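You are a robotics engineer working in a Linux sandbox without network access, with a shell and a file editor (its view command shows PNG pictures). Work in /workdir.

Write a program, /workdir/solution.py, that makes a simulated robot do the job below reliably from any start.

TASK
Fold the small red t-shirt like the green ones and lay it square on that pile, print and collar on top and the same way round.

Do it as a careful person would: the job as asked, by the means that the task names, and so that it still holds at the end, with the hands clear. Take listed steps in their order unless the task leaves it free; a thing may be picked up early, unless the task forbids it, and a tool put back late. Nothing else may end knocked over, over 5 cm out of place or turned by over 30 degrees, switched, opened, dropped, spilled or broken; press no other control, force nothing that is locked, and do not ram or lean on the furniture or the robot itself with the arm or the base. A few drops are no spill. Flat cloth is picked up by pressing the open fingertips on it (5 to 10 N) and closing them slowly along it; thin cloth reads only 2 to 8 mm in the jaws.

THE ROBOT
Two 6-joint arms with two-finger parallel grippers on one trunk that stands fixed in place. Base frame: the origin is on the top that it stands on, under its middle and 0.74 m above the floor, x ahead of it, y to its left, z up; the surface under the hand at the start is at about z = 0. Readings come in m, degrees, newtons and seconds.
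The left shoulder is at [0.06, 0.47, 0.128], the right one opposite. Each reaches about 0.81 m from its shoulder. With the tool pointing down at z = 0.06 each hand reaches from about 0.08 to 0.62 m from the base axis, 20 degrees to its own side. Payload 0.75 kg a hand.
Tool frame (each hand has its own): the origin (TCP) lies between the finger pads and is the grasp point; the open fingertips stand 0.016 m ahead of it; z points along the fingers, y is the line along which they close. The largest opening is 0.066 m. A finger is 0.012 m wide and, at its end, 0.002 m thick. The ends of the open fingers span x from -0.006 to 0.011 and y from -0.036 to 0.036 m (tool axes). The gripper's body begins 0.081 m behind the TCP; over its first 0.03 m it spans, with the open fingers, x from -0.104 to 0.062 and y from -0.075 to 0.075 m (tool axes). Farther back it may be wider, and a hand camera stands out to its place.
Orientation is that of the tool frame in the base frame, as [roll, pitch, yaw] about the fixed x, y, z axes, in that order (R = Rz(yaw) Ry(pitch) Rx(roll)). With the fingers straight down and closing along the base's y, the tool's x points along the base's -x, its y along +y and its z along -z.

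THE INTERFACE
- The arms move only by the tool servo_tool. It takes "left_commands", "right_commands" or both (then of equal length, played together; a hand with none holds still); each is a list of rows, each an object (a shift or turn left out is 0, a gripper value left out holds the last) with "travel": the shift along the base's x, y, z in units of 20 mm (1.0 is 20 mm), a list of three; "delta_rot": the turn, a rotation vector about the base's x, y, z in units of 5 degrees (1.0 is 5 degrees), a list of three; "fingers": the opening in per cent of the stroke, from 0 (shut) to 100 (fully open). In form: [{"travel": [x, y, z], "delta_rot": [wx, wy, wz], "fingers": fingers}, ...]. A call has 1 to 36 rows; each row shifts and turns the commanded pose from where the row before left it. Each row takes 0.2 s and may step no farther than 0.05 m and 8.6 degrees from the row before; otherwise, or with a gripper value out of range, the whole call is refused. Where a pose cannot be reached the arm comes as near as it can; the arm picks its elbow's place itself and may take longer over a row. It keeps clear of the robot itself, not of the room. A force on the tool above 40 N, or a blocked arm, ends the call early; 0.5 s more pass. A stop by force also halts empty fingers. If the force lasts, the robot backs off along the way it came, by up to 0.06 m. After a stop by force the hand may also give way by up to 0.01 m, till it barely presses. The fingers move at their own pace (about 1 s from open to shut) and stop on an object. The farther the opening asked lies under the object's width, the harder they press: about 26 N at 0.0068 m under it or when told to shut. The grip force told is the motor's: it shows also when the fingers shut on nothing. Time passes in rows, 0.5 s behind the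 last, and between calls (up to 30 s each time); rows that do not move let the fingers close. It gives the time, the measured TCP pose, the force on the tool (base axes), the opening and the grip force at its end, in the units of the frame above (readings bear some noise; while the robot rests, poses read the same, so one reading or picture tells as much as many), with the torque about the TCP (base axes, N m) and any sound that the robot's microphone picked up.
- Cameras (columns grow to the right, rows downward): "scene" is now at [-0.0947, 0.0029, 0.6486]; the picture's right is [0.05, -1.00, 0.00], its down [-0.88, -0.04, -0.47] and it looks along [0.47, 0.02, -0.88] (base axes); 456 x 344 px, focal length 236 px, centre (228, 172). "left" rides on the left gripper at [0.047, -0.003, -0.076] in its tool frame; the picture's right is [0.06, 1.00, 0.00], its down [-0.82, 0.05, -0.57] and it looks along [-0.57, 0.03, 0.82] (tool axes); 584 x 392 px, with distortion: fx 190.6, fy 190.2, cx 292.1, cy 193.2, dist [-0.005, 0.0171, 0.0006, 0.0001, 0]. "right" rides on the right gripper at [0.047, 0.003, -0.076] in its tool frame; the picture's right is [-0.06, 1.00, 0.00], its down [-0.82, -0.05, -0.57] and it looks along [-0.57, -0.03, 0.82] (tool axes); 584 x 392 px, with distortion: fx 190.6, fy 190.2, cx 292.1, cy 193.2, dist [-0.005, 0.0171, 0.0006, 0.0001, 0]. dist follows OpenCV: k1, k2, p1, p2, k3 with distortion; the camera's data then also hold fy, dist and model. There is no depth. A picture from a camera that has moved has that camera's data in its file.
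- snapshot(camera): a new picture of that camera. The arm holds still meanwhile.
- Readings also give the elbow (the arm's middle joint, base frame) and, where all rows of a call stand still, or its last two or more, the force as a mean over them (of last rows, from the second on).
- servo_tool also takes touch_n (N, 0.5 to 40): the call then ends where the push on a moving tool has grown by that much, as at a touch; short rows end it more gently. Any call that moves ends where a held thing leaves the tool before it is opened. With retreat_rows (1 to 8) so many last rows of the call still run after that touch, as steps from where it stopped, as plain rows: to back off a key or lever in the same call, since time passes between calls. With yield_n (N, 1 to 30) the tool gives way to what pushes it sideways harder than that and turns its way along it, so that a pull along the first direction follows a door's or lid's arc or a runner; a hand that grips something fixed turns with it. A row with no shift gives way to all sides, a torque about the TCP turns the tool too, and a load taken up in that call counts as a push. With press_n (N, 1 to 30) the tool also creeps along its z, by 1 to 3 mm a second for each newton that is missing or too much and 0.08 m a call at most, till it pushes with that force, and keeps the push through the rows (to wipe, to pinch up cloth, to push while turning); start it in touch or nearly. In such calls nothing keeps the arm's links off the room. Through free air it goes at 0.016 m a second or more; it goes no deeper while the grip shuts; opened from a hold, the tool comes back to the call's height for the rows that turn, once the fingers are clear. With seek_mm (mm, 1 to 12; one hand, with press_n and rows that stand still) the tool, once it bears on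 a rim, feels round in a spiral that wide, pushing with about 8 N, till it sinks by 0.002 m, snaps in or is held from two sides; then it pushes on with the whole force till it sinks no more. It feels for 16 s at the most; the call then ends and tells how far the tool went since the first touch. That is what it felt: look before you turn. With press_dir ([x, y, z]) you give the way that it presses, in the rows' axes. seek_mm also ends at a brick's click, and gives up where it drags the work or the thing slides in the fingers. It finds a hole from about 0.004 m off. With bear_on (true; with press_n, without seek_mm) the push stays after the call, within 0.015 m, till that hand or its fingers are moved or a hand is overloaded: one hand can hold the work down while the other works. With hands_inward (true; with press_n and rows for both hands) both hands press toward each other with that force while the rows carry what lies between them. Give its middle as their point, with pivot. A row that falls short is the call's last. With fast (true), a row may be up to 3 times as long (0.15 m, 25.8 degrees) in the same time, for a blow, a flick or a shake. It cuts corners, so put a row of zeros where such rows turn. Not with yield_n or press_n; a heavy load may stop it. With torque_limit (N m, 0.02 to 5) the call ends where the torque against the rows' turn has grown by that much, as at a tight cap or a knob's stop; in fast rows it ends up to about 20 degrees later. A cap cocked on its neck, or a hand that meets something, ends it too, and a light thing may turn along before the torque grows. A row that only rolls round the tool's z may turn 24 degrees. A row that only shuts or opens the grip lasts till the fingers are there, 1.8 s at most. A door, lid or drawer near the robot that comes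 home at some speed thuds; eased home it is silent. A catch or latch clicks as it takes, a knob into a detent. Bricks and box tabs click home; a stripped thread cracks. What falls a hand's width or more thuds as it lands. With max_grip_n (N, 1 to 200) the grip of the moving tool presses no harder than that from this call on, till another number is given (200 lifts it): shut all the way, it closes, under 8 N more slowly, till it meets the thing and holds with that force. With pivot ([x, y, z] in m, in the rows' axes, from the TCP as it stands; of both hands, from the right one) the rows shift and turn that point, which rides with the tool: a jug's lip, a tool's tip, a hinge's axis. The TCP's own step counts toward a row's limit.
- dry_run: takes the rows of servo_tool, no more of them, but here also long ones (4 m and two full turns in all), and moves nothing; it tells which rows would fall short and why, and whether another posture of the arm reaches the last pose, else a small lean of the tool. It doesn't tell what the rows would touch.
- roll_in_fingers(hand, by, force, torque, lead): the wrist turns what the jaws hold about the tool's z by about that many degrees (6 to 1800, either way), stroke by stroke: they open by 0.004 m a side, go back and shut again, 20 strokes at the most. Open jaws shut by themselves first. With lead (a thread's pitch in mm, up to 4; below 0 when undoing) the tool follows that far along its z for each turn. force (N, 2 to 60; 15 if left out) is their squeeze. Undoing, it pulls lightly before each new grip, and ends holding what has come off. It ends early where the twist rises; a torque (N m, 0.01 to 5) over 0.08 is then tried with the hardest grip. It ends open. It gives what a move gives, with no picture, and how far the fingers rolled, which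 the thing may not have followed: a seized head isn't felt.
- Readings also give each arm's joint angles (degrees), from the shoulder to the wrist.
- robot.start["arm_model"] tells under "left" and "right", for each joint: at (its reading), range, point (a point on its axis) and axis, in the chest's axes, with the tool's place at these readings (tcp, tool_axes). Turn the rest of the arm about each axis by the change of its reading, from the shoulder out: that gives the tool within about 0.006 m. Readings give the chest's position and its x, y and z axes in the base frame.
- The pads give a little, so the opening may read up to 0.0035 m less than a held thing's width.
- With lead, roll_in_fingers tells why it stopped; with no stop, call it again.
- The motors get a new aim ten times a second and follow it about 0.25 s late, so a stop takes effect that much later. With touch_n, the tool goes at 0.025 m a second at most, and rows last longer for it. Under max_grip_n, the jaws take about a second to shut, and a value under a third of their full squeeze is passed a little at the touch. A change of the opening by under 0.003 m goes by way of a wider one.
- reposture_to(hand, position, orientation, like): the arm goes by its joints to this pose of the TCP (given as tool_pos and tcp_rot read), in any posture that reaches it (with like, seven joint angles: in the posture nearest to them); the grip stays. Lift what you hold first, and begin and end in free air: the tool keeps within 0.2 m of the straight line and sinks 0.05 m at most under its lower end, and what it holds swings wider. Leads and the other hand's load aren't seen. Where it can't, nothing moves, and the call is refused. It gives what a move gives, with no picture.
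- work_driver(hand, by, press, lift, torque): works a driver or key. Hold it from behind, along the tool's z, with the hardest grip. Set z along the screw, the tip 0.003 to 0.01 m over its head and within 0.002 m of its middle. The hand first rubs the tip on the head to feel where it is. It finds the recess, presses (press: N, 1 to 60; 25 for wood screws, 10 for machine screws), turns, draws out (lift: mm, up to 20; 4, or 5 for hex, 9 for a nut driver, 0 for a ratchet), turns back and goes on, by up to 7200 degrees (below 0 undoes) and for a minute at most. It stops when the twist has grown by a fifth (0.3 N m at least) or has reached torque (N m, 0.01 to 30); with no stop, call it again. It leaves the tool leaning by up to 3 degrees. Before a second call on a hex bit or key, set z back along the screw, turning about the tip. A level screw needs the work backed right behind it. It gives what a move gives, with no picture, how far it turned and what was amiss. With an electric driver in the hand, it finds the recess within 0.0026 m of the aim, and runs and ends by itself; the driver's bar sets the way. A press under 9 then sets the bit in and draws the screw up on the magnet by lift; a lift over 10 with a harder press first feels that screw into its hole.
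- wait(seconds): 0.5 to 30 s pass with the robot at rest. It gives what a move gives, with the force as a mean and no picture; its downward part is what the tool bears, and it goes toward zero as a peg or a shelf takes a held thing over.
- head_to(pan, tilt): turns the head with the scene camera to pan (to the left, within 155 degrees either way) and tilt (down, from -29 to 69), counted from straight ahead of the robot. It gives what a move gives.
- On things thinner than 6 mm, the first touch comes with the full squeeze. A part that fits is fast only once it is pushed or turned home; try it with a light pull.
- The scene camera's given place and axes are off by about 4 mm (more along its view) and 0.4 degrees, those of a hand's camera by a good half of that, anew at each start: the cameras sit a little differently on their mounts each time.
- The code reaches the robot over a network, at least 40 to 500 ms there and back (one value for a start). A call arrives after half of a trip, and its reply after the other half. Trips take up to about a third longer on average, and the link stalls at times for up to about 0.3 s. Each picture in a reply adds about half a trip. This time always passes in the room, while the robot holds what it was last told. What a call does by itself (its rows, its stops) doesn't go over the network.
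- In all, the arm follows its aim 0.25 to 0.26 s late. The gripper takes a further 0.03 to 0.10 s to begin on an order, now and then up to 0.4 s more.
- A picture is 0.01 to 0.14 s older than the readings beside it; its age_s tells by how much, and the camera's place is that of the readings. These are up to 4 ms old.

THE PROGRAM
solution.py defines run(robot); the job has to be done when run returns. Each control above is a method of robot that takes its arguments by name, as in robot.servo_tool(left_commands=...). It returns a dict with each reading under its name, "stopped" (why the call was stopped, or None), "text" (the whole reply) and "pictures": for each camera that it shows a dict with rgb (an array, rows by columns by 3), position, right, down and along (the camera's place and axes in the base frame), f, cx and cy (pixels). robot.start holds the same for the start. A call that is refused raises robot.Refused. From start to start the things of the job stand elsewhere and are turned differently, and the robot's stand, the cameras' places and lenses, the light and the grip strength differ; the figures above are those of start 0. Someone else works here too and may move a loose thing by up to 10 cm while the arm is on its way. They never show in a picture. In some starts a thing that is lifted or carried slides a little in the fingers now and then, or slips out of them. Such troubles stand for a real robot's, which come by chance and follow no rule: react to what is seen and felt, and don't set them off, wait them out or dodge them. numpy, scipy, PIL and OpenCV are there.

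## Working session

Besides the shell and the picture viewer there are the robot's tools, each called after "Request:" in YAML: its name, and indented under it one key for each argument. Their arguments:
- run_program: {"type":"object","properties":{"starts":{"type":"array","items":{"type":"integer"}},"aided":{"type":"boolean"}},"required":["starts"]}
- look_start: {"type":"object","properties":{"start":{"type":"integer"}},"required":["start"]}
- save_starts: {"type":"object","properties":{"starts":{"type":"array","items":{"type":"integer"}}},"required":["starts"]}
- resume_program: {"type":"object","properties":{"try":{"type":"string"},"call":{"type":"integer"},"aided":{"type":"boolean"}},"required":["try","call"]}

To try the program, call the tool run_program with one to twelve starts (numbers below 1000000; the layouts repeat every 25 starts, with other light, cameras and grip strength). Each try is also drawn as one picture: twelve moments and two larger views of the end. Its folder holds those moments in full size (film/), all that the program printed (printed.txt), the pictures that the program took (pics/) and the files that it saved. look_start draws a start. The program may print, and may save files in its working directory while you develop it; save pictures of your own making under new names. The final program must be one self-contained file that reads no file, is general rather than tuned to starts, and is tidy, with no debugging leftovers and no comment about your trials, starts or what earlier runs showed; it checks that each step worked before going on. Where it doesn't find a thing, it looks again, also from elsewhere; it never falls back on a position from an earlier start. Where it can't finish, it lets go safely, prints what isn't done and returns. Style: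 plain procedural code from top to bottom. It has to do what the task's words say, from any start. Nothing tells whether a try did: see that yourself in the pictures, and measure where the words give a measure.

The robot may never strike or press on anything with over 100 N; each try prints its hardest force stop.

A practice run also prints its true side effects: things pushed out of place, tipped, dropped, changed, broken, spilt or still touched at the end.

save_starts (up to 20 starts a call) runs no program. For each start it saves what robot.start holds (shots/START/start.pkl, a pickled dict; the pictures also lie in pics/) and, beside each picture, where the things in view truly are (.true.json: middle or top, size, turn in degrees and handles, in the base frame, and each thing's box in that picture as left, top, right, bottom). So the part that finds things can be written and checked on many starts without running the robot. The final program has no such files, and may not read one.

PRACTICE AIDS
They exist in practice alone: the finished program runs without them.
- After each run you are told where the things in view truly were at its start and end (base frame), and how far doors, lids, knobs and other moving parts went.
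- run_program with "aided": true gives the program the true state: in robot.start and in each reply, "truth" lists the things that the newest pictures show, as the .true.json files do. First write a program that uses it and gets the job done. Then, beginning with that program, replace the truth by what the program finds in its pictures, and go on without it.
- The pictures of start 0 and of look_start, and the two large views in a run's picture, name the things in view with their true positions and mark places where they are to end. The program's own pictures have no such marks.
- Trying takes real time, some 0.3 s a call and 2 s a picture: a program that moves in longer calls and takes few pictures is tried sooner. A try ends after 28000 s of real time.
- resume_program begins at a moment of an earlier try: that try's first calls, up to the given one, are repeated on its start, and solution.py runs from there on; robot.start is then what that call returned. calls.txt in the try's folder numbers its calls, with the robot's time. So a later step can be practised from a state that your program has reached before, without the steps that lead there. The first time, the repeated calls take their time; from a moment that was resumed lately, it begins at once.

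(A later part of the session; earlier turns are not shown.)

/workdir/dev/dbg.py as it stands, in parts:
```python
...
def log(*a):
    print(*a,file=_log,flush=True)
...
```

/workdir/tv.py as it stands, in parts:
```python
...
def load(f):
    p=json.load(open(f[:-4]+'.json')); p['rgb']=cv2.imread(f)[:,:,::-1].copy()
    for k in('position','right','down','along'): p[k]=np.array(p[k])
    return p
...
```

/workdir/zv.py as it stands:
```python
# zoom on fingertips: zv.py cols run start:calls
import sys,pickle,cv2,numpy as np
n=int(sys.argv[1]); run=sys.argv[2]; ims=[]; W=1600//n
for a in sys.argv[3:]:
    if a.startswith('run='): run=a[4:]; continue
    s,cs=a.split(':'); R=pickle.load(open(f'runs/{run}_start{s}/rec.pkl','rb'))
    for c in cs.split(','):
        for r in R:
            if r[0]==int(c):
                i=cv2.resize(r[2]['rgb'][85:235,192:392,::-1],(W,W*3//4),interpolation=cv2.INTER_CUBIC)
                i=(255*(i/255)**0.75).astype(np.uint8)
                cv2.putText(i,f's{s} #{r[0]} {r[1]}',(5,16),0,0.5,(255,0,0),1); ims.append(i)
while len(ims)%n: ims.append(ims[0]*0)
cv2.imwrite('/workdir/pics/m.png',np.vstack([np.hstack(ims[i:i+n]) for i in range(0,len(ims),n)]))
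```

View /workdir/pics/m.png

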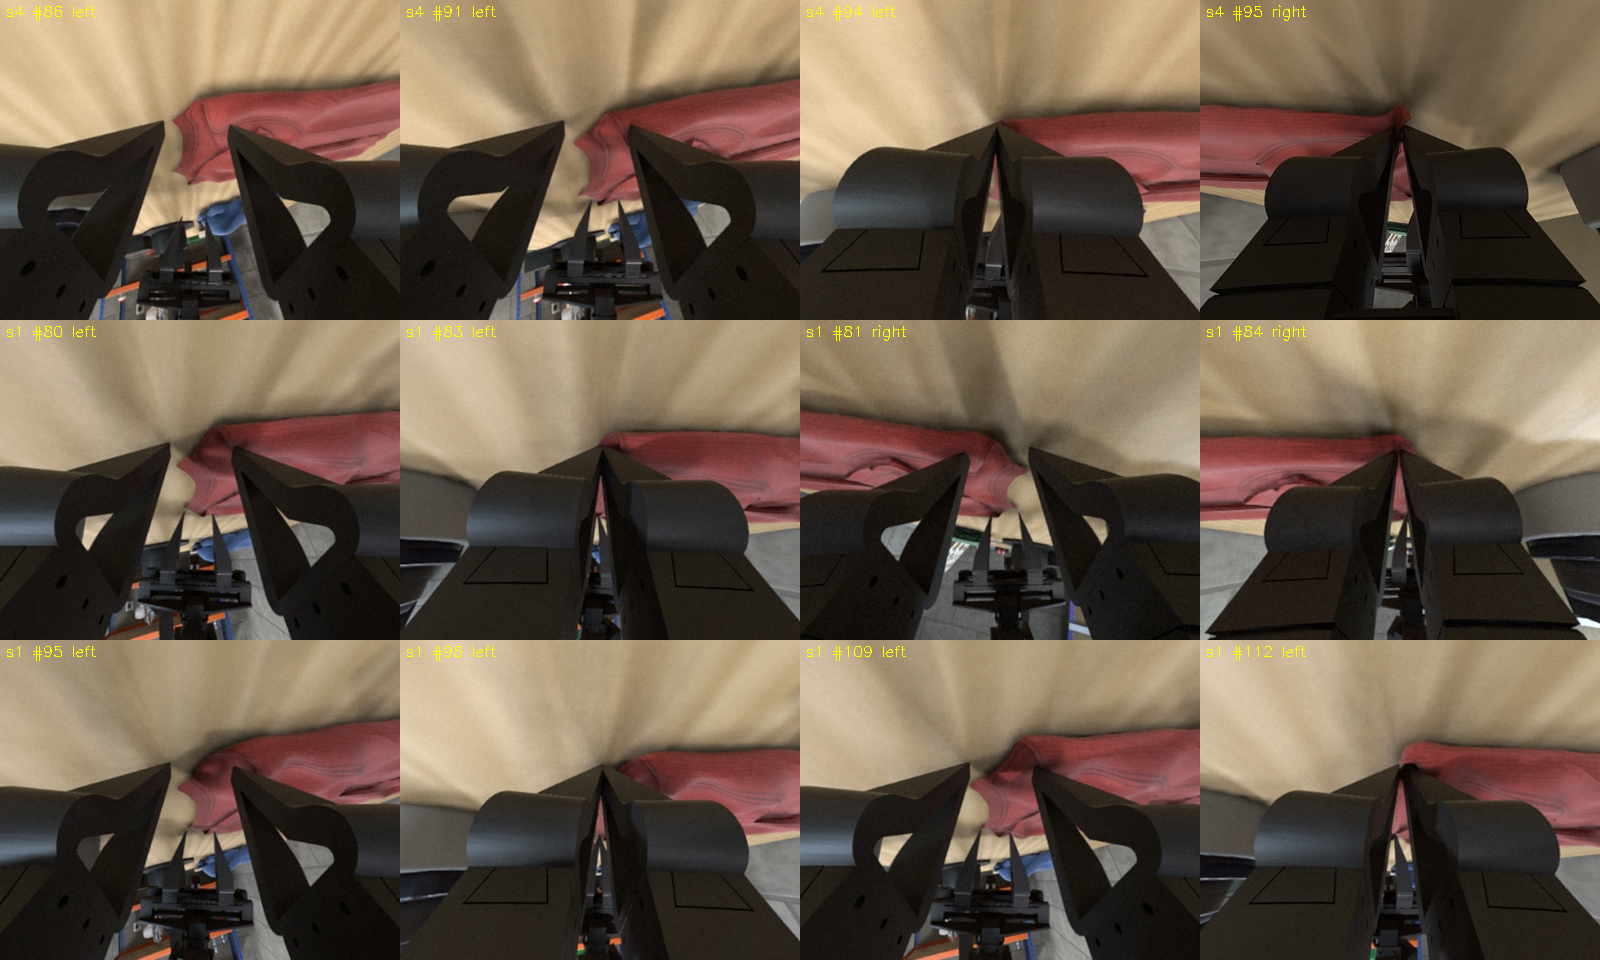

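```bash
cd /workdir && python3 zv.py 4 012 4:91,94,92,95,105,108,106,109 1:80,83,81,84,95,98,109,112; sed -n '/^#78 /,/^#83 /p' runs/012_start1/log.txt | cut -c1-200; sed -n '/^#91 /,/^#98 /p' runs/012_start1/log.txt | cut -c1-200;sed -n '/^#106 /,/^#112 /p' runs/012_start1/log.txt | cut -c1-200
```

```text
#78 servo_tool t=154.9 real=779 | l n=5 tip [168  78  11] lag [-2  2  8] F [-0.7, 0.1, 1.0] w 39.9 | r n=5 tip [166 -68  14] lag [-6 -3 11] F [-3.8, -8.7, 15.4] w 40.1
#79 servo_tool t=156.0 real=787 | l n=1 tip [168  77   9] lag [-2  1  9] F [-1.6, 4.3, 8.1] w 39.9
#80 snapshot t=None real=791 left
#81 snapshot t=None real=797 right
#82 servo_tool t=161.5 real=838 | l n=10 tip [169  76   7] lag [-2  0  9] F [-0.9, 4.4, 6.8] w 0.0 | r n=10 tip [171 -65  13] lag [ 0  0 12] F [1.2, -1.0, 11.0] w 1.3
#83 snapshot t=None real=845 left
#91 servo_tool t=178.7 real=907 | l n=5 tip [162  87  10] lag [-5  5  7] F [0.7, -2.6, -1.9] w 39.5 | r n=5 tip [157 -61  15] lag [-7 -5 12] F [1.1, 0.2, 2.7] w 39.9 stops so far: 1, the hardest at 40
#92 servo_tool t=179.9 real=914 | l n=1 tip [162  87  10] lag [ 0 -1  5] F [0.6, -1.5, 0.3] w 39.5 | r n=1 tip [158 -61  15] lag [1 0 3] F [0.8, 0.2, 1.4] w 40.3 stops so far: 1, the hardest at 40 N
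#93 servo_tool t=181.0 real=922 | l n=1 tip [163  85  11] lag [ 1 -3  9] F [-0.2, -0.1, 0.9] w 39.5 | r n=1 tip [158 -60  15] lag [0 1 5] F [-1.4, -2.6, 8.0] w 40.1 stops so far: 1, the hardest at 40 
#94 servo_tool t=182.2 real=931 | l n=1 tip [162  84  10] lag [ 0 -3 11] F [-1.9, 3.4, 8.6] w 39.3 stops so far: 1, the hardest at 40 N
#95 snapshot t=None real=935 left
#96 snapshot t=None real=942 right
#97 servo_tool t=187.6 real=970 | l n=10 tip [156  85   5] lag [-6 -3  8] F [-2.1, 1.7, 4.2] w 0.0 | r n=10 tip [156 -61  11] lag [-1  0  4] F [-0.1, -2.2, 5.0] w 0.0 stops so far: 1, the hardest at 4
#98 snapshot t=None real=974 left
#106 servo_tool t=205.0 real=1021 | l n=5 tip [176  82   9] lag [-4  0  6] F [-1.4, 3.3, 1.2] w 40.5 | r n=5 tip [168 -52  14] lag [-2  3 11] F [-4.5, -15.1, 26.1] w 39.7 stops so far: 1, the hardest 
#107 servo_tool t=206.4 real=1029 | l n=1 tip [177  80   8] lag [-3 -1  8] F [-0.5, 0.9, 3.0] w 40.5 stops so far: 1, the hardest at 40 N
#108 servo_tool t=207.6 real=1036 | l n=1 tip [177  79   8] lag [-3 -2 10] F [-1.7, 3.9, 7.5] w 40.5 stops so far: 1, the hardest at 40 N
#109 snapshot t=None real=1040 left
#110 snapshot t=None real=1045 right
#111 servo_tool t=213.1 real=1077 | l n=10 tip [179  78   8] lag [-1 -3 12] F [-1.1, 2.1, 7.9] w 1.9 | r n=10 tip [171 -48  13] lag [ 1  6 12] F [-0.7, -1.9, 12.2] w 2.1 stops so far: 1, the hardest a
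#112 snapshot t=None real=1081 left
```

View /workdir/pics/m.png

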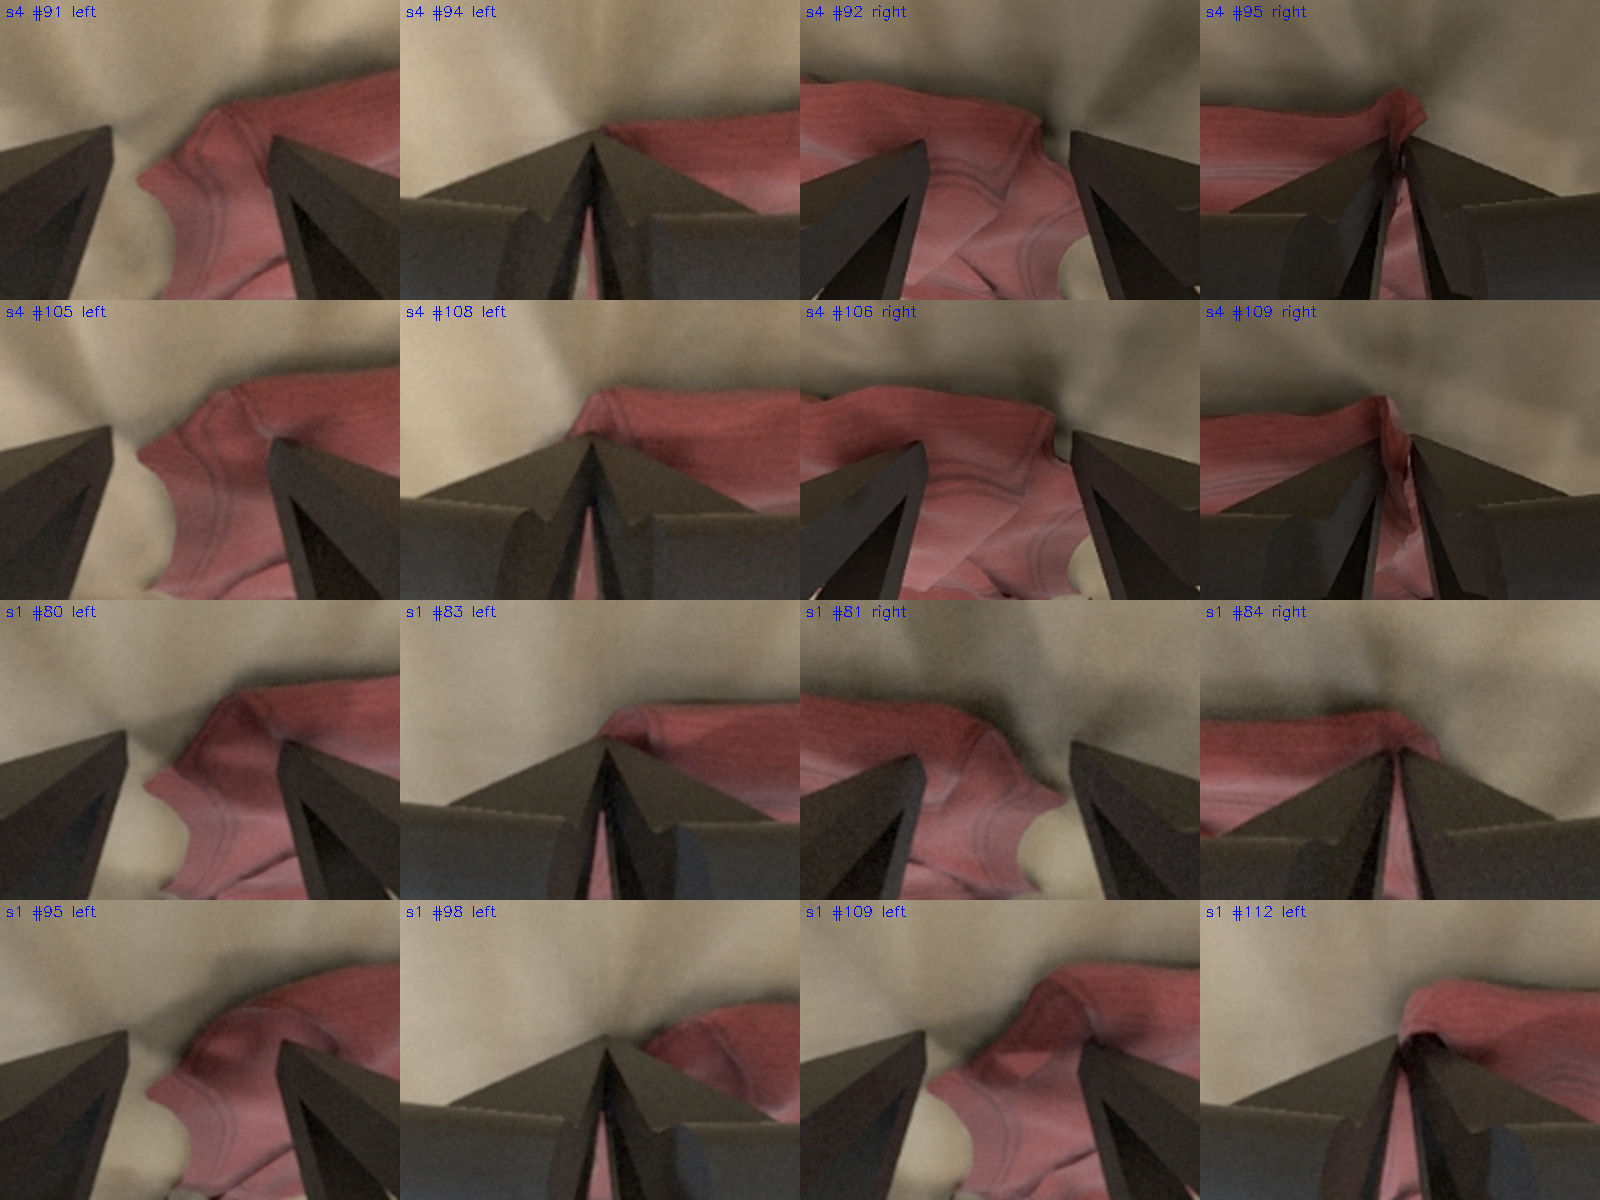

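```bash
cd /workdir && python3 -c "
import pickle
for s in (0,1,3):
    R=pickle.load(open(f'runs/012_start{s}/rec.pkl','rb'))
    for r in (R[0],R[-2]):
      for t in r[4]:
        if 't-shirt' in t['name']: print(s,r[0],t)
"; tail -22 runs/012_start5/log.txt | cut -c1-220; grep -E "PINCH|FLAT|sideways|snapshot" runs/012_start6/log.txt | cut -c1-50 | tr '\n' ';'; python3 zv.py 4 012 6:21,22,24,25,35,36,38,39,49,50,52,53 1:19,20,22,23
```

```text
0 3 {'name': 'small red t-shirt', 'centre': [0.392, -0.041, 0.002], 'corners': [[0.117, 0.035, 0.002], [0.232, -0.277, 0.002], [0.587, -0.238, 0.003], [0.412, 0.236, 0.003]], 'top_z': 0.008, 'own_corners': [[0.232, -0.277, 0.002], [0.117, 0.035, 0.002], [0.412, 0.236, 0.003], [0.587, -0.238, 0.003]], 'lies_open': 1.0, 'neck': [0.582, 0.029, 0.002]}
0 3 {'name': 'folded green t-shirt', 'centre': [0.414, 0.424, 0.031], 'size': [0.189, 0.229, 0.021], 'yaw': -108.0, 'tilt': 0, 'foot_top_z': [0.021, 0.042]}
0 3 {'name': 'folded green t-shirt', 'centre': [0.423, 0.425, 0.01], 'size': [0.189, 0.229, 0.021], 'yaw': -110.0, 'tilt': 0, 'foot_top_z': [-0.002, 0.022]}
0 115 {'name': 'small red t-shirt', 'centre': [0.4, 0.411, 0.055], 'corners': [[0.286, 0.361, 0.062], [0.47, 0.291, 0.044], [0.518, 0.466, 0.066], [0.346, 0.521, 0.063]], 'top_z': 0.079, 'own_corners': [[0.505, 0.415, 0.045], [0.488, 0.319, 0.051], [0.441, 0.459, 0.052], [0.398, 0.352, 0.056]], 'lies_open': 0.26, 'neck': [0.498, 0.378, 0.048]}
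0 115 {'name': 'folded green t-shirt', 'centre': [0.414, 0.424, 0.031], 'size': [0.189, 0.229, 0.021], 'yaw': -108.0, 'tilt': 0, 'foot_top_z': [0.021, 0.042]}
0 115 {'name': 'folded green t-shirt', 'centre': [0.423, 0.425, 0.01], 'size': [0.189, 0.229, 0.021], 'yaw': -110.0, 'tilt': 0, 'foot_top_z': [-0.002, 0.022]}
1 3 {'name': 'small red t-shirt', 'centre': [0.382, -0.046, 0.002], 'corners': [[0.13, -0.18, 0.002], [0.462, -0.311, 0.003], [0.529, 0.189, 0.003], [0.175, 0.15, 0.002]], 'top_z': 0.008, 'own_corners': [[0.13, -0.18, 0.002], [0.175, 0.15, 0.002], [0.529, 0.189, 0.003], [0.462, -0.311, 0.003]], 'lies_open': 1.0, 'neck': [0.583, -0.073, 0.002]}
1 3 {'name': 'folded green t-shirt', 'centre': [0.314, 0.426, 0.031], 'size': [0.189, 0.229, 0.021], 'yaw': -99.0, 'tilt': 0, 'foot_top_z': [0.021, 0.042]}
1 3 {'name': 'folded green t-shirt', 'centre': [0.324, 0.423, 0.01], 'size': [0.189, 0.229, 0.021], 'yaw': -102.0, 'tilt': 0, 'foot_top_z': [-0.002, 0.022]}
1 150 {'name': 'small red t-shirt', 'centre': [0.304, 0.424, 0.053], 'corners': [[0.187, 0.358, 0.045], [0.383, 0.304, 0.04], [0.433, 0.481, 0.045], [0.237, 0.534, 0.062]], 'top_z': 0.074, 'own_corners': [[0.419, 0.441, 0.051], [0.389, 0.371, 0.05], [0.329, 0.46, 0.055], [0.292, 0.417, 0.046]], 'lies_open': 0.28, 'neck': [0.408, 0.393, 0.049]}
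1 150 {'name': 'folded green t-shirt', 'centre': [0.314, 0.427, 0.031], 'size': [0.189, 0.229, 0.021], 'yaw': -99.0, 'tilt': 0, 'foot_top_z': [0.021, 0.042]}
1 150 {'name': 'folded green t-shirt', 'centre': [0.324, 0.423, 0.01], 'size': [0.189, 0.229, 0.021], 'yaw': -102.0, 'tilt': 0, 'foot_top_z': [-0.002, 0.022]}
3 3 {'name': 'small red t-shirt', 'centre': [0.416, 0.153, 0.002], 'corners': [[0.175, 0.001, 0.002], [0.515, -0.106, 0.003], [0.546, 0.397, 0.003], [0.195, 0.333, 0.002]], 'top_z': 0.009, 'own_corners': [[0.175, 0.001, 0.002], [0.195, 0.333, 0.002], [0.546, 0.397, 0.003], [0.515, -0.106, 0.003]], 'lies_open': 1.0, 'neck': [0.619, 0.14, 0.002]}
3 3 {'name': 'folded green t-shirt', 'centre': [0.29, 0.603, 0.031], 'size': [0.189, 0.229, 0.021], 'yaw': -78.0, 'tilt': 0, 'foot_top_z': [0.021, 0.042]}
3 3 {'name': 'folded green t-shirt', 'centre': [0.3, 0.616, 0.01], 'size': [0.189, 0.229, 0.021], 'yaw': -80.0, 'tilt': 0, 'foot_top_z': [-0.002, 0.022]}
3 126 {'name': 'small red t-shirt', 'centre': [0.279, 0.585, 0.056], 'corners': [[0.186, 0.652, 0.07], [0.205, 0.486, 0.037], [0.406, 0.513, 0.04], [0.342, 0.687, 0.081]], 'top_z': 0.09, 'own_corners': [[0.373, 0.633, 0.043], [0.4, 0.565, 0.06], [0.274, 0.651, 0.051], [0.303, 0.533, 0.056]], 'lies_open': 0.25, 'neck': [0.378, 0.605, 0.064]}
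3 126 {'name': 'folded green t-shirt', 'centre': [0.29, 0.603, 0.031], 'size': [0.189, 0.229, 0.021], 'yaw': -78.0, 'tilt': 0, 'foot_top_z': [0.021, 0.042]}
3 126 {'name': 'folded green t-shirt', 'centre': [0.3, 0.616, 0.01], 'size': [0.189, 0.229, 0.021], 'yaw': -80.0, 'tilt': 0, 'foot_top_z': [-0.002, 0.022]}
hand_error right [-14.4  24.2   8.7] [-0.7 -1.2  1. ] 1.0 47 [-0.4  0.6]
#68 servo_tool t=106.6 real=534 | l n=18 tip [381 417 309] lag [ 1 -3  9] F [-3.2, -0.3, -3.3] w 39.7 | r n=18 tip [ 380 -417  308] lag [0 3 8] F [-3.3, -1.4, -3.0] w 39.7
#69 snapshot t=None real=535 scene
STRIP [0.356 0.016] ang -0.4 {'length': 0.426, 'width': 0.186}
#70 servo_tool t=111.0 real=539 | l n=18 tip [140 110  74] lag [ 0 -1 12] F [0.4, 0.1, 1.9] w 39.7 | r n=18 tip [137 -80  74] lag [-1 -3 12] F [0.0, 0.9, 1.3] w 39.7
#71 snapshot t=None real=540 left
hand_error left [-6.9  0.1  3. ] [ 3.  -0.7 -0.8] 0.99 32 [-0.1 -1.9]
#72 snapshot t=None real=541 right
hand_error right [-15.9  24.8   6.3] [-0.3 -1.   1.3] 0.99 38 [-0.4  0. ]
#73 servo_tool t=115.5 real=544 | l n=18 tip [381 419 305] lag [ 1 -1  5] F [-3.0, -0.1, -3.2] w 39.7 | r n=18 tip [ 379 -421  306] lag [-1 -1  6] F [-3.7, -0.7, -2.5] w 39.7
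#74 snapshot t=None real=545 scene
STRIP [0.356 0.016] ang -0.4 {'length': 0.426, 'width': 0.186}
#75 servo_tool t=119.9 real=549 | l n=18 tip [148 111  72] lag [ 2 -1  9] F [0.6, -1.0, 1.7] w 39.7 | r n=18 tip [145 -79  72] lag [ 1 -2  9] F [0.0, 0.3, 2.9] w 39.7
#76 snapshot t=None real=550 left
hand_error left [-5.7 -0.2  8.7] [ 4.  -0.7 -1. ] 0.96 6 [ 0.7 -0.4]
#77 snapshot t=None real=551 right
hand_error right [-13.   23.3  10. ] [-1.1 -1.4  0.8] 1.0 35 [-0.4  0.3]
#78 servo_tool t=124.4 real=556 | l n=18 tip [379 417 309] lag [-1 -3  9] F [-3.1, 0.1, -3.2] w 39.7 | r n=18 tip [ 378 -419  305] lag [-2  1  5] F [-4.3, -0.7, -3.3] w 39.7
#79 snapshot t=None real=557 scene
#80 snapshot t=None real=558 scene
PACK [0.351 0.015] ang -0.3 {'height': 0.01, 'length': 0.416, 'width': 0.184}
PILE [0.289 0.533] ang 9.6 {'height': 0.022, 'length': 0.206, 'width': 0.176, 'top': 0.042}
#3 snapshot t=None real=5 scene;sideways 1 [-0.085  0.093  1.469] 0.053;#15 snapshot t=None real=142 scene;sideways 1 [-0.014  0.     0.038] 0.057;FLAT [0.339 0.06 ] ang 93.5 {'height': 0.002, 'len;#17 snapshot t=None real=148 left;#18 snapshot t=None real=149 right;#21 snapshot t=None real=162 left;#22 snapshot t=None real=166 right;#24 snapshot t=None real=204 left;#25 snapshot t=None real=208 right;PINCH [0.0, 1.8];#28 snapshot t=None real=246 scene;#29 snapshot t=None real=247 scene;#31 snapshot t=None real=252 left;#32 snapshot t=None real=253 right;#35 snapshot t=None real=265 left;#36 snapshot t=None real=269 right;#38 snapshot t=None real=312 left;#39 snapshot t=None real=317 right;PINCH [0.0, 2.2];#42 snapshot t=None real=357 scene;#43 snapshot t=None real=358 scene;#45 snapshot t=None real=363 left;#46 snapshot t=None real=364 right;#49 snapshot t=None real=381 left;#50 snapshot t=None real=385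 right;#52 snapshot t=None real=481 left;#53 snapshot t=None real=487 right;PINCH [0.0, 2.2];#56 snapshot t=None real=568 scene;#57 snapshot t=None real=569 scene;#58 snapshot t=None real=569 scene;#59 snapshot t=None real=570 scene;
```

View /workdir/pics/m.png

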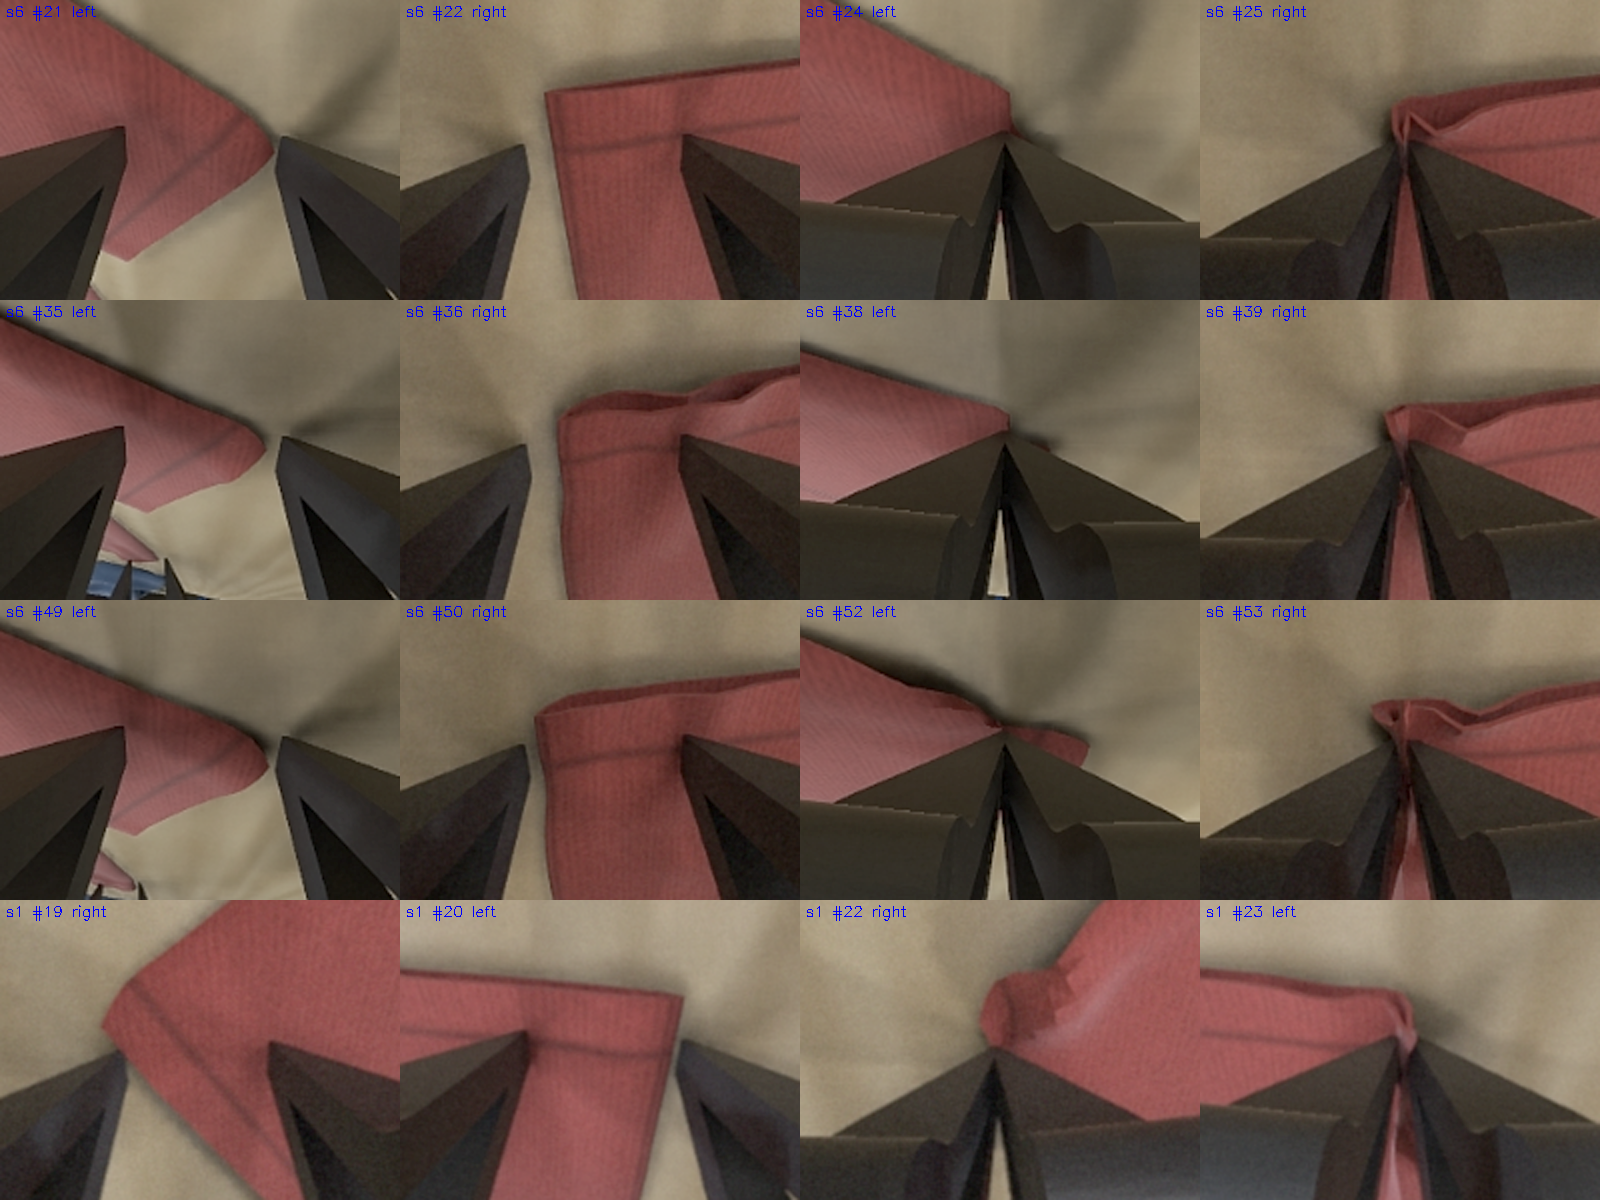

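```bash
cd /workdir && cat > pl.py <<'E'
# list all pinches of a run with the true (estimated) lean and tilt
import sys,re,glob,pickle,numpy as np
from scipy.spatial.transform import Rotation as Ro
rows=[]
for run in sys.argv[1].split(','):
  for d in sorted(glob.glob(f'runs/{run}_start*'),key=lambda s:int(s.split('start')[-1])):
    L=open(d+'/log.txt').read().split('\n'); R={r[0]:r for r in pickle.load(open(d+'/rec.pkl','rb'))}
    for i,l in enumerate(L):
        if not l.startswith('PINCH'): continue
        n=len(eval(l[6:l.index(']')+1]))
        sn=[x for x in L[:i] if 'snapshot' in x][-2*n:]
        for a,b in zip(sn[:n],sn[n:]):
            h=a.split()[4]; ra,rb=R[int(a.split()[0][1:])][3],R[int(b.split()[0][1:])][3]
            e=[x for x in L[:i] if x.startswith('hand_error '+h)][-1]; e=[float(v) for v in re.findall(r'-?\d+\.?\d*',e)]
            T=[Ro.from_rotvec(e[3:6],degrees=True)*Ro.from_euler('xyz',r[h+'_tcp_rot'],degrees=True) for r in (ra,rb)]
            p=np.array(ra[h+'_tool_pos'])
            rows.append((p[0],'%s s%s %s,%s %s tip %4d %4d lean %3.0f tilt %4.1f %4.1f Fz %4.1f %4.1f dz %4.1f W %.1f'%(run,d.split('start')[-1],a.split()[0][1:],b.split()[0][1:],h[0],p[0]*1e3,p[1]*1e3,-np.degrees(np.arcsin(T[0].apply([1,0,0])[2])),*[abs(np.degrees(np.arcsin(t.apply([0,1,0])[2])))*np.sign(t.apply([0,1,0])[2]*T[0].apply([0,1,0])[2]) for t in T],ra[h+'_contact_force'][2],rb[h+'_contact_force'][2],1e3*(rb[h+'_tool_pos'][2]-p[2]),rb[h+'_width']*1e3)+l[l.index(']')+1:]))
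if len(sys.argv)>2: rows=sorted(r for r in rows if float(sys.argv[2])<r[0]<float(sys.argv[3]))
for r in rows: print(r[1])
E
python3 pl.py 012 0.45 1; echo; python3 pl.py 012 0 0.25; ls runs | tr '\n' ' '
```

```text
012 s8 22,25 l tip  469  134 lean   1 tilt 11.3  4.0 Fz  8.0  7.9 dz -1.5 W 3.4
012 s9 21,24 l tip  480  110 lean   0 tilt  7.1  2.9 Fz 10.4 11.1 dz -0.8 W 4.1
012 s11 23,26 l tip  482  134 lean   1 tilt  7.2  3.2 Fz  5.5  8.8 dz -0.6 W 2.8
012 s10 38,41 l tip  486  113 lean   7 tilt 14.3  7.1 Fz  5.6  8.4 dz -2.8 W 2.3
012 s1 20,23 l tip  487  103 lean   4 tilt  7.4  2.8 Fz  6.5  9.4 dz -1.4 W 2.5
012 s1 33,36 l tip  487  106 lean   7 tilt  9.9  5.8 Fz  6.4  8.9 dz -2.3 W 4.0
012 s0 22,25 r tip  489 -140 lean   0 tilt 11.2  4.1 Fz  9.1 10.9 dz -1.7 W 4.1
012 s10 23,26 l tip  491  108 lean   7 tilt 10.9  3.8 Fz 11.3 12.0 dz -1.4 W 1.3
012 s4 27,30 r tip  492 -105 lean  10 tilt 10.4  3.3 Fz  9.0  5.7 dz -0.8 W 2.2
012 s7 20,23 r tip  493 -100 lean   5 tilt  7.5  3.2 Fz 11.0 12.1 dz -1.1 W 3.0
012 s2 20,23 l tip  495  127 lean   2 tilt 11.1  4.0 Fz  7.8  9.1 dz -3.0 W 4.3
012 s3 32,35 r tip  496 -115 lean   4 tilt  7.9  3.3 Fz  7.7  9.8 dz -1.1 W 2.4
012 s6 50,53 r tip  504 -146 lean   0 tilt  8.7  1.1 Fz  5.6  9.0 dz -0.9 W 2.2
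012 s6 22,25 r tip  505 -141 lean   7 tilt 11.0  4.1 Fz  8.0  6.5 dz -2.3 W 1.8
012 s6 36,39 r tip  506 -147 lean  11 tilt 14.0  6.8 Fz 13.3  8.4 dz -3.1 W 2.2
012 s5 20,23 r tip  507 -113 lean  16 tilt  7.3  3.2 Fz  7.5  9.1 dz -2.1 W 4.3
012 s9 20,23 r tip  547 -192 lean   2 tilt  7.7  3.6 Fz  5.5  6.3 dz -0.8 W 2.2
012 s5 19,22 l tip  550  210 lean   0 tilt  6.8  2.3 Fz  5.8  8.6 dz -2.0 W 2.7
012 s8 21,24 r tip  551 -165 lean  18 tilt 10.5  3.2 Fz  9.2  9.4 dz -3.8 W 2.0
012 s3 31,34 l tip  551  196 lean   4 tilt  6.2  2.1 Fz  7.4  7.0 dz -0.5 W 2.4
012 s1 19,22 r tip  552 -204 lean   2 tilt  7.1  3.0 Fz  8.1  9.0 dz -2.8 W 0.0
012 s4 26,29 l tip  552  195 lean  10 tilt 10.2  3.1 Fz  9.2 11.5 dz -1.4 W 1.9
012 s1 32,35 r tip  555 -210 lean   7 tilt 10.0  6.1 Fz 10.7  7.4 dz -2.3 W 3.0
012 s11 22,25 r tip  556 -169 lean  16 tilt  7.4  2.9 Fz 10.1 10.5 dz -0.5 W 2.6
012 s7 19,22 l tip  557  208 lean   4 tilt  6.8  3.0 Fz  5.6  8.3 dz -1.3 W 3.2
012 s0 21,24 l tip  560  172 lean  22 tilt 10.4  3.9 Fz  8.1  8.1 dz -2.2 W 4.4
012 s10 22,25 r tip  565 -187 lean  21 tilt 10.7  3.6 Fz  9.3  9.0 dz -0.8 W 2.3
012 s10 37,40 r tip  566 -198 lean  29 tilt 13.4  6.1 Fz  8.6  5.5 dz -1.6 W 2.7
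012 s2 19,22 r tip  568 -186 lean  20 tilt 10.7  3.9 Fz  7.6  8.2 dz -2.0 W 3.5
012 s6 21,24 l tip  571  181 lean  24 tilt 10.9  3.5 Fz  6.5  6.2 dz -1.7 W 0.0
012 s6 35,38 l tip  583  185 lean  41 tilt 11.0  4.3 Fz  7.4  9.0 dz -2.0 W 0.0
012 s6 49,52 l tip  592  179 lean  36 tilt  7.0 -0.2 Fz  7.1  5.0 dz  0.0 W 0.0

012 s4 46,49 l tip   65  142 lean   0 tilt  9.9  3.1 Fz  9.1  7.6 dz -1.7 W 4.1
012 s8 42,45 r tip   66 -146 lean   0 tilt 11.2  4.1 Fz  7.5 10.2 dz -1.6 W 4.1
012 s1 52,55 r tip   76 -157 lean   0 tilt  5.2  1.4 Fz 12.5 17.7 dz -0.7 W 4.9
012 s9 42,45 r tip   78 -158 lean   1 tilt  4.8  1.3 Fz  5.6 10.2 dz -1.4 W 4.8
012 s0 41,44 l tip   81  135 lean   0 tilt  9.0  2.2 Fz  8.6  8.2 dz -2.0 W 2.4
012 s7 40,43 l tip   82  164 lean   0 tilt  5.5  1.5 Fz 11.8 14.1 dz -0.5 W 2.4
012 s2 41,44 r tip   82 -149 lean   0 tilt  9.1  2.4 Fz 11.4 10.8 dz -1.6 W 2.0
012 s10 57,60 r tip   84 -165 lean   0 tilt  9.0  2.2 Fz  8.6  8.2 dz -3.6 W 2.1
012 s11 45,48 r tip   84 -137 lean   0 tilt  5.2  1.5 Fz 13.4 10.1 dz -0.8 W 2.4
012 s5 42,45 l tip   85  142 lean   1 tilt  5.4  2.0 Fz 10.9 11.0 dz -1.1 W 2.7
012 s3 54,57 l tip   86  148 lean   1 tilt  5.8  2.2 Fz  8.5  8.3 dz -1.4 W 2.4
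012 s8 94,96 l tip  117   76 lean   1 tilt 12.7  4.6 Fz 12.0 18.1 dz  2.0 W 7.6
012 s10 89,93 r tip  152  -45 lean  22 tilt 12.3 12.3 Fz 14.1  1.3 dz -0.3 W 3.2
012 s1 96,99 r tip  154  -67 lean  21 tilt 15.4  6.3 Fz  9.4  5.0 dz -3.2 W 0.0
012 s1 95,98 l tip  158   91 lean  22 tilt 15.7  6.3 Fz  8.6  4.2 dz -4.5 W 0.0
012 s4 92,95 r tip  160  -37 lean  22 tilt 16.3  7.3 Fz  8.2  6.8 dz -2.3 W 3.3
012 s2 72,75 r tip  161  -61 lean  22 tilt 12.4  3.6 Fz 14.8  8.6 dz -0.8 W 3.5
012 s8 43,46 l tip  161  134 lean   0 tilt 10.4  3.5 Fz 10.2  3.1 dz -2.7 W 2.7
012 s4 77,81 r tip  162  -35 lean  23 tilt 13.3  4.6 Fz  6.4  1.1 dz -1.1 W 3.3
012 s4 106,109 r tip  163  -34 lean  23 tilt 10.0  0.8 Fz  9.0  6.1 dz -1.8 W 6.7
012 s1 81,84 r tip  163  -75 lean  21 tilt 12.2  3.7 Fz 13.5 11.0 dz -0.4 W 1.3
012 s1 110,113 r tip  165  -59 lean  23 tilt 10.2  1.5 Fz 20.4 12.2 dz -0.5 W 2.1
012 s11 79,82 r tip  165  -59 lean  23 tilt 12.1  3.0 Fz 13.5  7.2 dz -1.4 W 3.6
012 s1 80,83 l tip  165   83 lean  23 tilt 12.4  3.5 Fz  8.1  6.8 dz -1.6 W 0.0
012 s4 91,94 l tip  166  104 lean  18 tilt 16.1  6.8 Fz  7.4  3.0 dz -4.8 W 0.0
012 s3 83,86 l tip  167   79 lean  23 tilt 13.0  4.2 Fz 15.2  8.7 dz -2.9 W 3.2
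012 s9 74,77 r tip  168  -54 lean  22 tilt 12.0  2.9 Fz  8.0  5.0 dz -0.6 W 3.3
012 s4 105,108 l tip  169   99 lean  21 tilt 10.2  1.0 Fz  8.4  3.4 dz -3.5 W 0.0
012 s11 78,81 l tip  171   92 lean  22 tilt 12.3  3.0 Fz 11.7  3.0 dz -3.9 W 2.2
012 s7 67,70 l tip  171   81 lean  22 tilt 12.4  3.8 Fz 15.3  7.0 dz -0.6 W 3.3
012 s0 72,75 l tip  171   79 lean  23 tilt 12.3  3.3 Fz  9.2  7.5 dz -1.8 W 3.7
012 s3 84,87 r tip  171  -70 lean  22 tilt 11.6  2.7 Fz 11.7  2.8 dz -3.1 W 2.8
012 s0 73,76 r tip  171  -75 lean  20 tilt 12.3  3.5 Fz  7.7  4.0 dz  0.6 W 2.4
012 s10 88,92 l tip  171   95 lean  22 tilt 11.9 11.7 Fz 15.9 -1.6 dz -1.2 W 2.9
012 s0 42,45 r tip  172 -152 lean   0 tilt  9.2  2.3 Fz  9.7 12.2 dz -1.2 W 1.7
012 s4 76,80 l tip  173  104 lean  19 tilt 12.9  3.8 Fz 18.8  0.4 dz -3.7 W 0.0
012 s2 71,74 l tip  174   93 lean  21 tilt 11.9  3.1 Fz  7.9  6.0 dz -0.5 W 3.5
012 s7 68,71 r tip  174  -67 lean  22 tilt 11.5  2.7 Fz  5.3  4.8 dz  0.3 W 2.9
012 s1 109,112 l tip  174   86 lean  23 tilt 10.1  1.5 Fz  7.5  7.9 dz -0.2 W 1.9
012 s8 71,74 r tip  177  -57 lean  23 tilt 14.4  5.4 Fz  7.6  6.6 dz -0.4 W 6.6
012 s9 73,76 l tip  177   97 lean  23 tilt 12.3  3.2 Fz  9.0  4.8 dz -2.2 W 2.6
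012 s9 43,46 l tip  180  128 lean   0 tilt  4.9  1.5 Fz 12.5 12.8 dz -0.4 W 2.2
012 s2 42,45 l tip  184  140 lean   0 tilt  8.9  2.1 Fz  9.2  8.2 dz -1.1 W 2.0
012 s11 46,49 l tip  184  146 lean   1 tilt  5.2  1.1 Fz  7.9 10.2 dz -0.9 W 2.2
012 s10 58,61 l tip  186  113 lean   0 tilt  8.7  1.8 Fz  9.7  5.9 dz -3.2 W 2.3
012 s4 47,50 r tip  186 -125 lean   0 tilt  9.8  2.7 Fz 10.5  6.2 dz -3.1 W 2.2
012 s7 41,44 r tip  188 -121 lean   0 tilt  4.3  0.9 Fz  9.0 10.7 dz  0.2 W 2.1
012 s8 70,73 l tip  194   95 lean  22 tilt 13.3  4.4 Fz 12.0  1.8 dz -2.1 W 2.0
012 s3 55,58 r tip  197 -140 lean   0 tilt  4.5  0.8 Fz 10.1 10.2 dz -0.6 W 2.4
012 s1 53,56 l tip  201  127 lean   1 tilt  5.1  1.5 Fz  8.6 11.0 dz  0.1 W 2.7
012 s5 43,46 r tip  210 -156 lean   1 tilt  4.7  1.1 Fz  9.9 11.4 dz -0.2 W 2.2
012 s11 103,105 l tip  239  150 lean   1 tilt 12.7  4.8 Fz  8.5 18.0 dz  2.2 W 6.4
002_start1 003_start2 004_start0 004_start12 004_start2 004_start7 005_start0 005_start1 005_start10 005_start11 005_start2 005_start3 005_start5 005_start7 005_start9 006_start0 006_start1 006_start10 006_start11 006_start2 006_start3 006_start4 006_start5 006_start6 006_start7 006_start8 006_start9 007_start0 007_start1 007_start10 007_start11 007_start2 007_start3 007_start4 007_start5 007_start6 007_start7 007_start8 007_start9 008_start6 009_start6 010_start6 011_start6 012_start0 012_start1 012_start10 012_start11 012_start2 012_start3 012_start4 012_start5 012_start6 012_start7 012_start8 012_start9 
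```

```bash
cd /workdir && ls shots shots/0 shots/0/pics; python3 -c "
import json,glob,numpy as np,pickle
for s in range(13):
    f=glob.glob(f'shots/{s}/pics/*scene*.true.json')
    if not f: continue
    T=json.load(open(f[0])); T=T if isinstance(T,list) else T.get('things',T)
    g=[t for t in T if 'green' in t['name']]
    r=[t for t in T if 'red' in t['name']][0]
    if not g: print(s,'none'); continue
    t=max(g,key=lambda t:t['centre'][2]); a=np.radians(t['yaw']+90); al=np.array([np.cos(a),np.sin(a)]); ac=np.array([-al[1],al[0]])
    c=np.array(t['centre'][:2]); p=c+0.235*al-0.21*ac
    cs=[p+u*al+v*ac for u in(-.11,.11) for v in (-.093,.093)]
    print(s,c,t['yaw']+90,[(np.round(np.subtract(q['centre'],t['centre']),3).tolist(),q['yaw']-t['yaw']) for q in g if q is not t],'place',p.round(3),'r',np.linalg.norm(p-[.06,.47]).round(3),'maxx',max(q[0] for q in cs).round(3),'red',r['centre'][:2])
print(pickle.load(open('shots/0/start.pkl','rb'))['arm_model']['left']['range'])
"; cat rect.py; python3 rv.py 4 012 box=-0.1,0.9,-0.6,0.9,0 0:p0 1:p0 2:p0 3:p0 4:p0 5:p0 6:p0 7:p0 8:p0 9:p0 10:p0 11:p0
```

```text
shots:
0
1
10
11
12
2
3
4
5
6
7
8
9

shots/0:
pics
start.pkl

shots/0/pics:
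000_left.json
000_left.png
000_left.true.json
000_right.json
000_right.png
000_right.true.json
000_scene.json
000_scene.png
000_scene.true.json
0 [0.414 0.424] -18.0 [([0.009, 0.001, -0.021], -2.0)] place [0.573 0.152] r 0.603 maxx 0.706 red [0.392, -0.041]
1 [0.314 0.426] -9.0 [([0.01, -0.003, -0.021], -3.0)] place [0.513 0.182] r 0.537 maxx 0.636 red [0.382, -0.046]
2 [0.303 0.406] 3.0 [([0.011, 0.006, -0.021], -2.0)] place [0.549 0.209] r 0.554 maxx 0.663 red [0.38, -0.025]
3 [0.29  0.603] 12.0 [([0.01, 0.013, -0.021], -2.0)] place [0.564 0.446] r 0.504 maxx 0.69 red [0.416, 0.153]
4 [0.261 0.639] -12.0 [([0.009, -0.002, -0.021], -2.0)] place [0.447 0.385] r 0.396 maxx 0.574 red [0.422, 0.155]
5 [0.295 0.535] 11.0 [([0.011, 0.012, -0.021], -3.0)] place [0.566 0.374] r 0.515 maxx 0.691 red [0.412, 0.048]
6 [0.316 0.422] -4.0 [([0.01, -0.001, -0.021], -3.0)] place [0.536 0.196] r 0.549 maxx 0.652 red [0.414, -0.04]
7 [0.294 0.633] 3.0 [] place [0.54  0.436] r 0.481 maxx 0.654 red [0.439, 0.158]
8 [0.298 0.4  ] -30.0 [([0.009, 0.003, -0.021], -2.0)] place [0.397 0.101] r 0.5 maxx 0.538 red [0.417, 0.003]
9 [0.304 0.317] -2.0 [([0.01, 0.002, -0.021], -2.0)] place [0.532 0.099] r 0.6 maxx 0.645 red [0.341, -0.077]
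10 [0.371 0.443] 8.0 [([0.012, 0.01, -0.021], -3.0)] place [0.633 0.268] r 0.608 maxx 0.755 red [0.341, -0.033]
11 [0.376 0.416] -28.0 [([0.009, 0.004, -0.021], -3.0)] place [0.485 0.12 ] r 0.55 maxx 0.626 red [0.437, -0.019]
12 [0.335 0.409] -27.0 [([0.008, 0.004, -0.021], -3.0)] place [0.449 0.115] r 0.527 maxx 0.589 red [0.378, 0.023]
[[-175.0, 175.0], [-104.0, 70.0], [0.0, 0.0], [2.0, 178.0], [-175.0, 175.0], [-105.0, 126.0], [-175.0, 175.0]]
import numpy as np,cv2,pickle
def project(p,P):
    d=np.asarray(P,float)-np.asarray(p['position'])
    z=d@np.asarray(p['along']); z=np.where(z>1e-3,z,1e-3)
    x=d@np.asarray(p['right'])/z; y=d@np.asarray(p['down'])/z
    if 'dist' in p:
        k1,k2,p1,p2,k3=p['dist']; r=x*x+y*y; g=1+k1*r+k2*r*r+k3*r**3
        x,y=x*g+2*p1*x*y+p2*(r+2*x*x),y*g+p1*(r+2*y*y)+2*p2*x*y
    return np.stack([p['cx']+p['f']*x,p['cy']+p.get('fy',p['f'])*y],-1)
def top(p,z=0,x0=0.0,x1=0.75,y0=-0.5,y1=0.7,res=0.001):
    xs=np.arange(x1,x0,-res); ys=np.arange(y1,y0,-res)
    Y,X=np.meshgrid(ys,xs)
    uv=project(p,np.stack([X,Y,np.full_like(X,z)],-1)).astype(np.float32)
    return cv2.remap(p['rgb'],uv[...,0],uv[...,1],cv2.INTER_CUBIC)
```

View /workdir/pics/m.png

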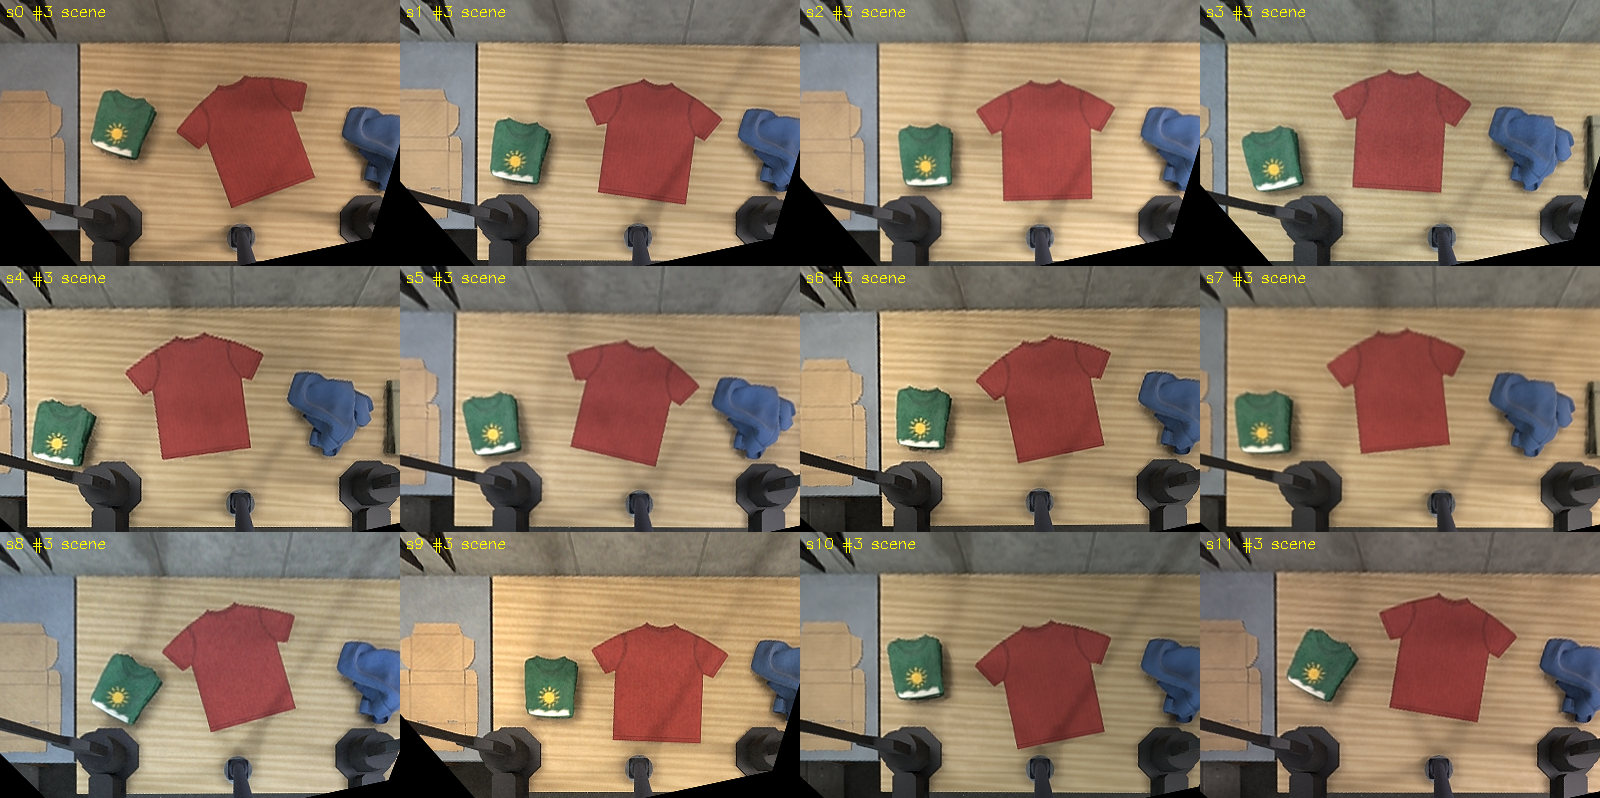

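```bash
cd /workdir && python3 rv.py 3 012 box=0,0.45,0,0.55,0 crop=60,240,75,222 1:126,137,140,143,146,150
```

```text
(no output)
```

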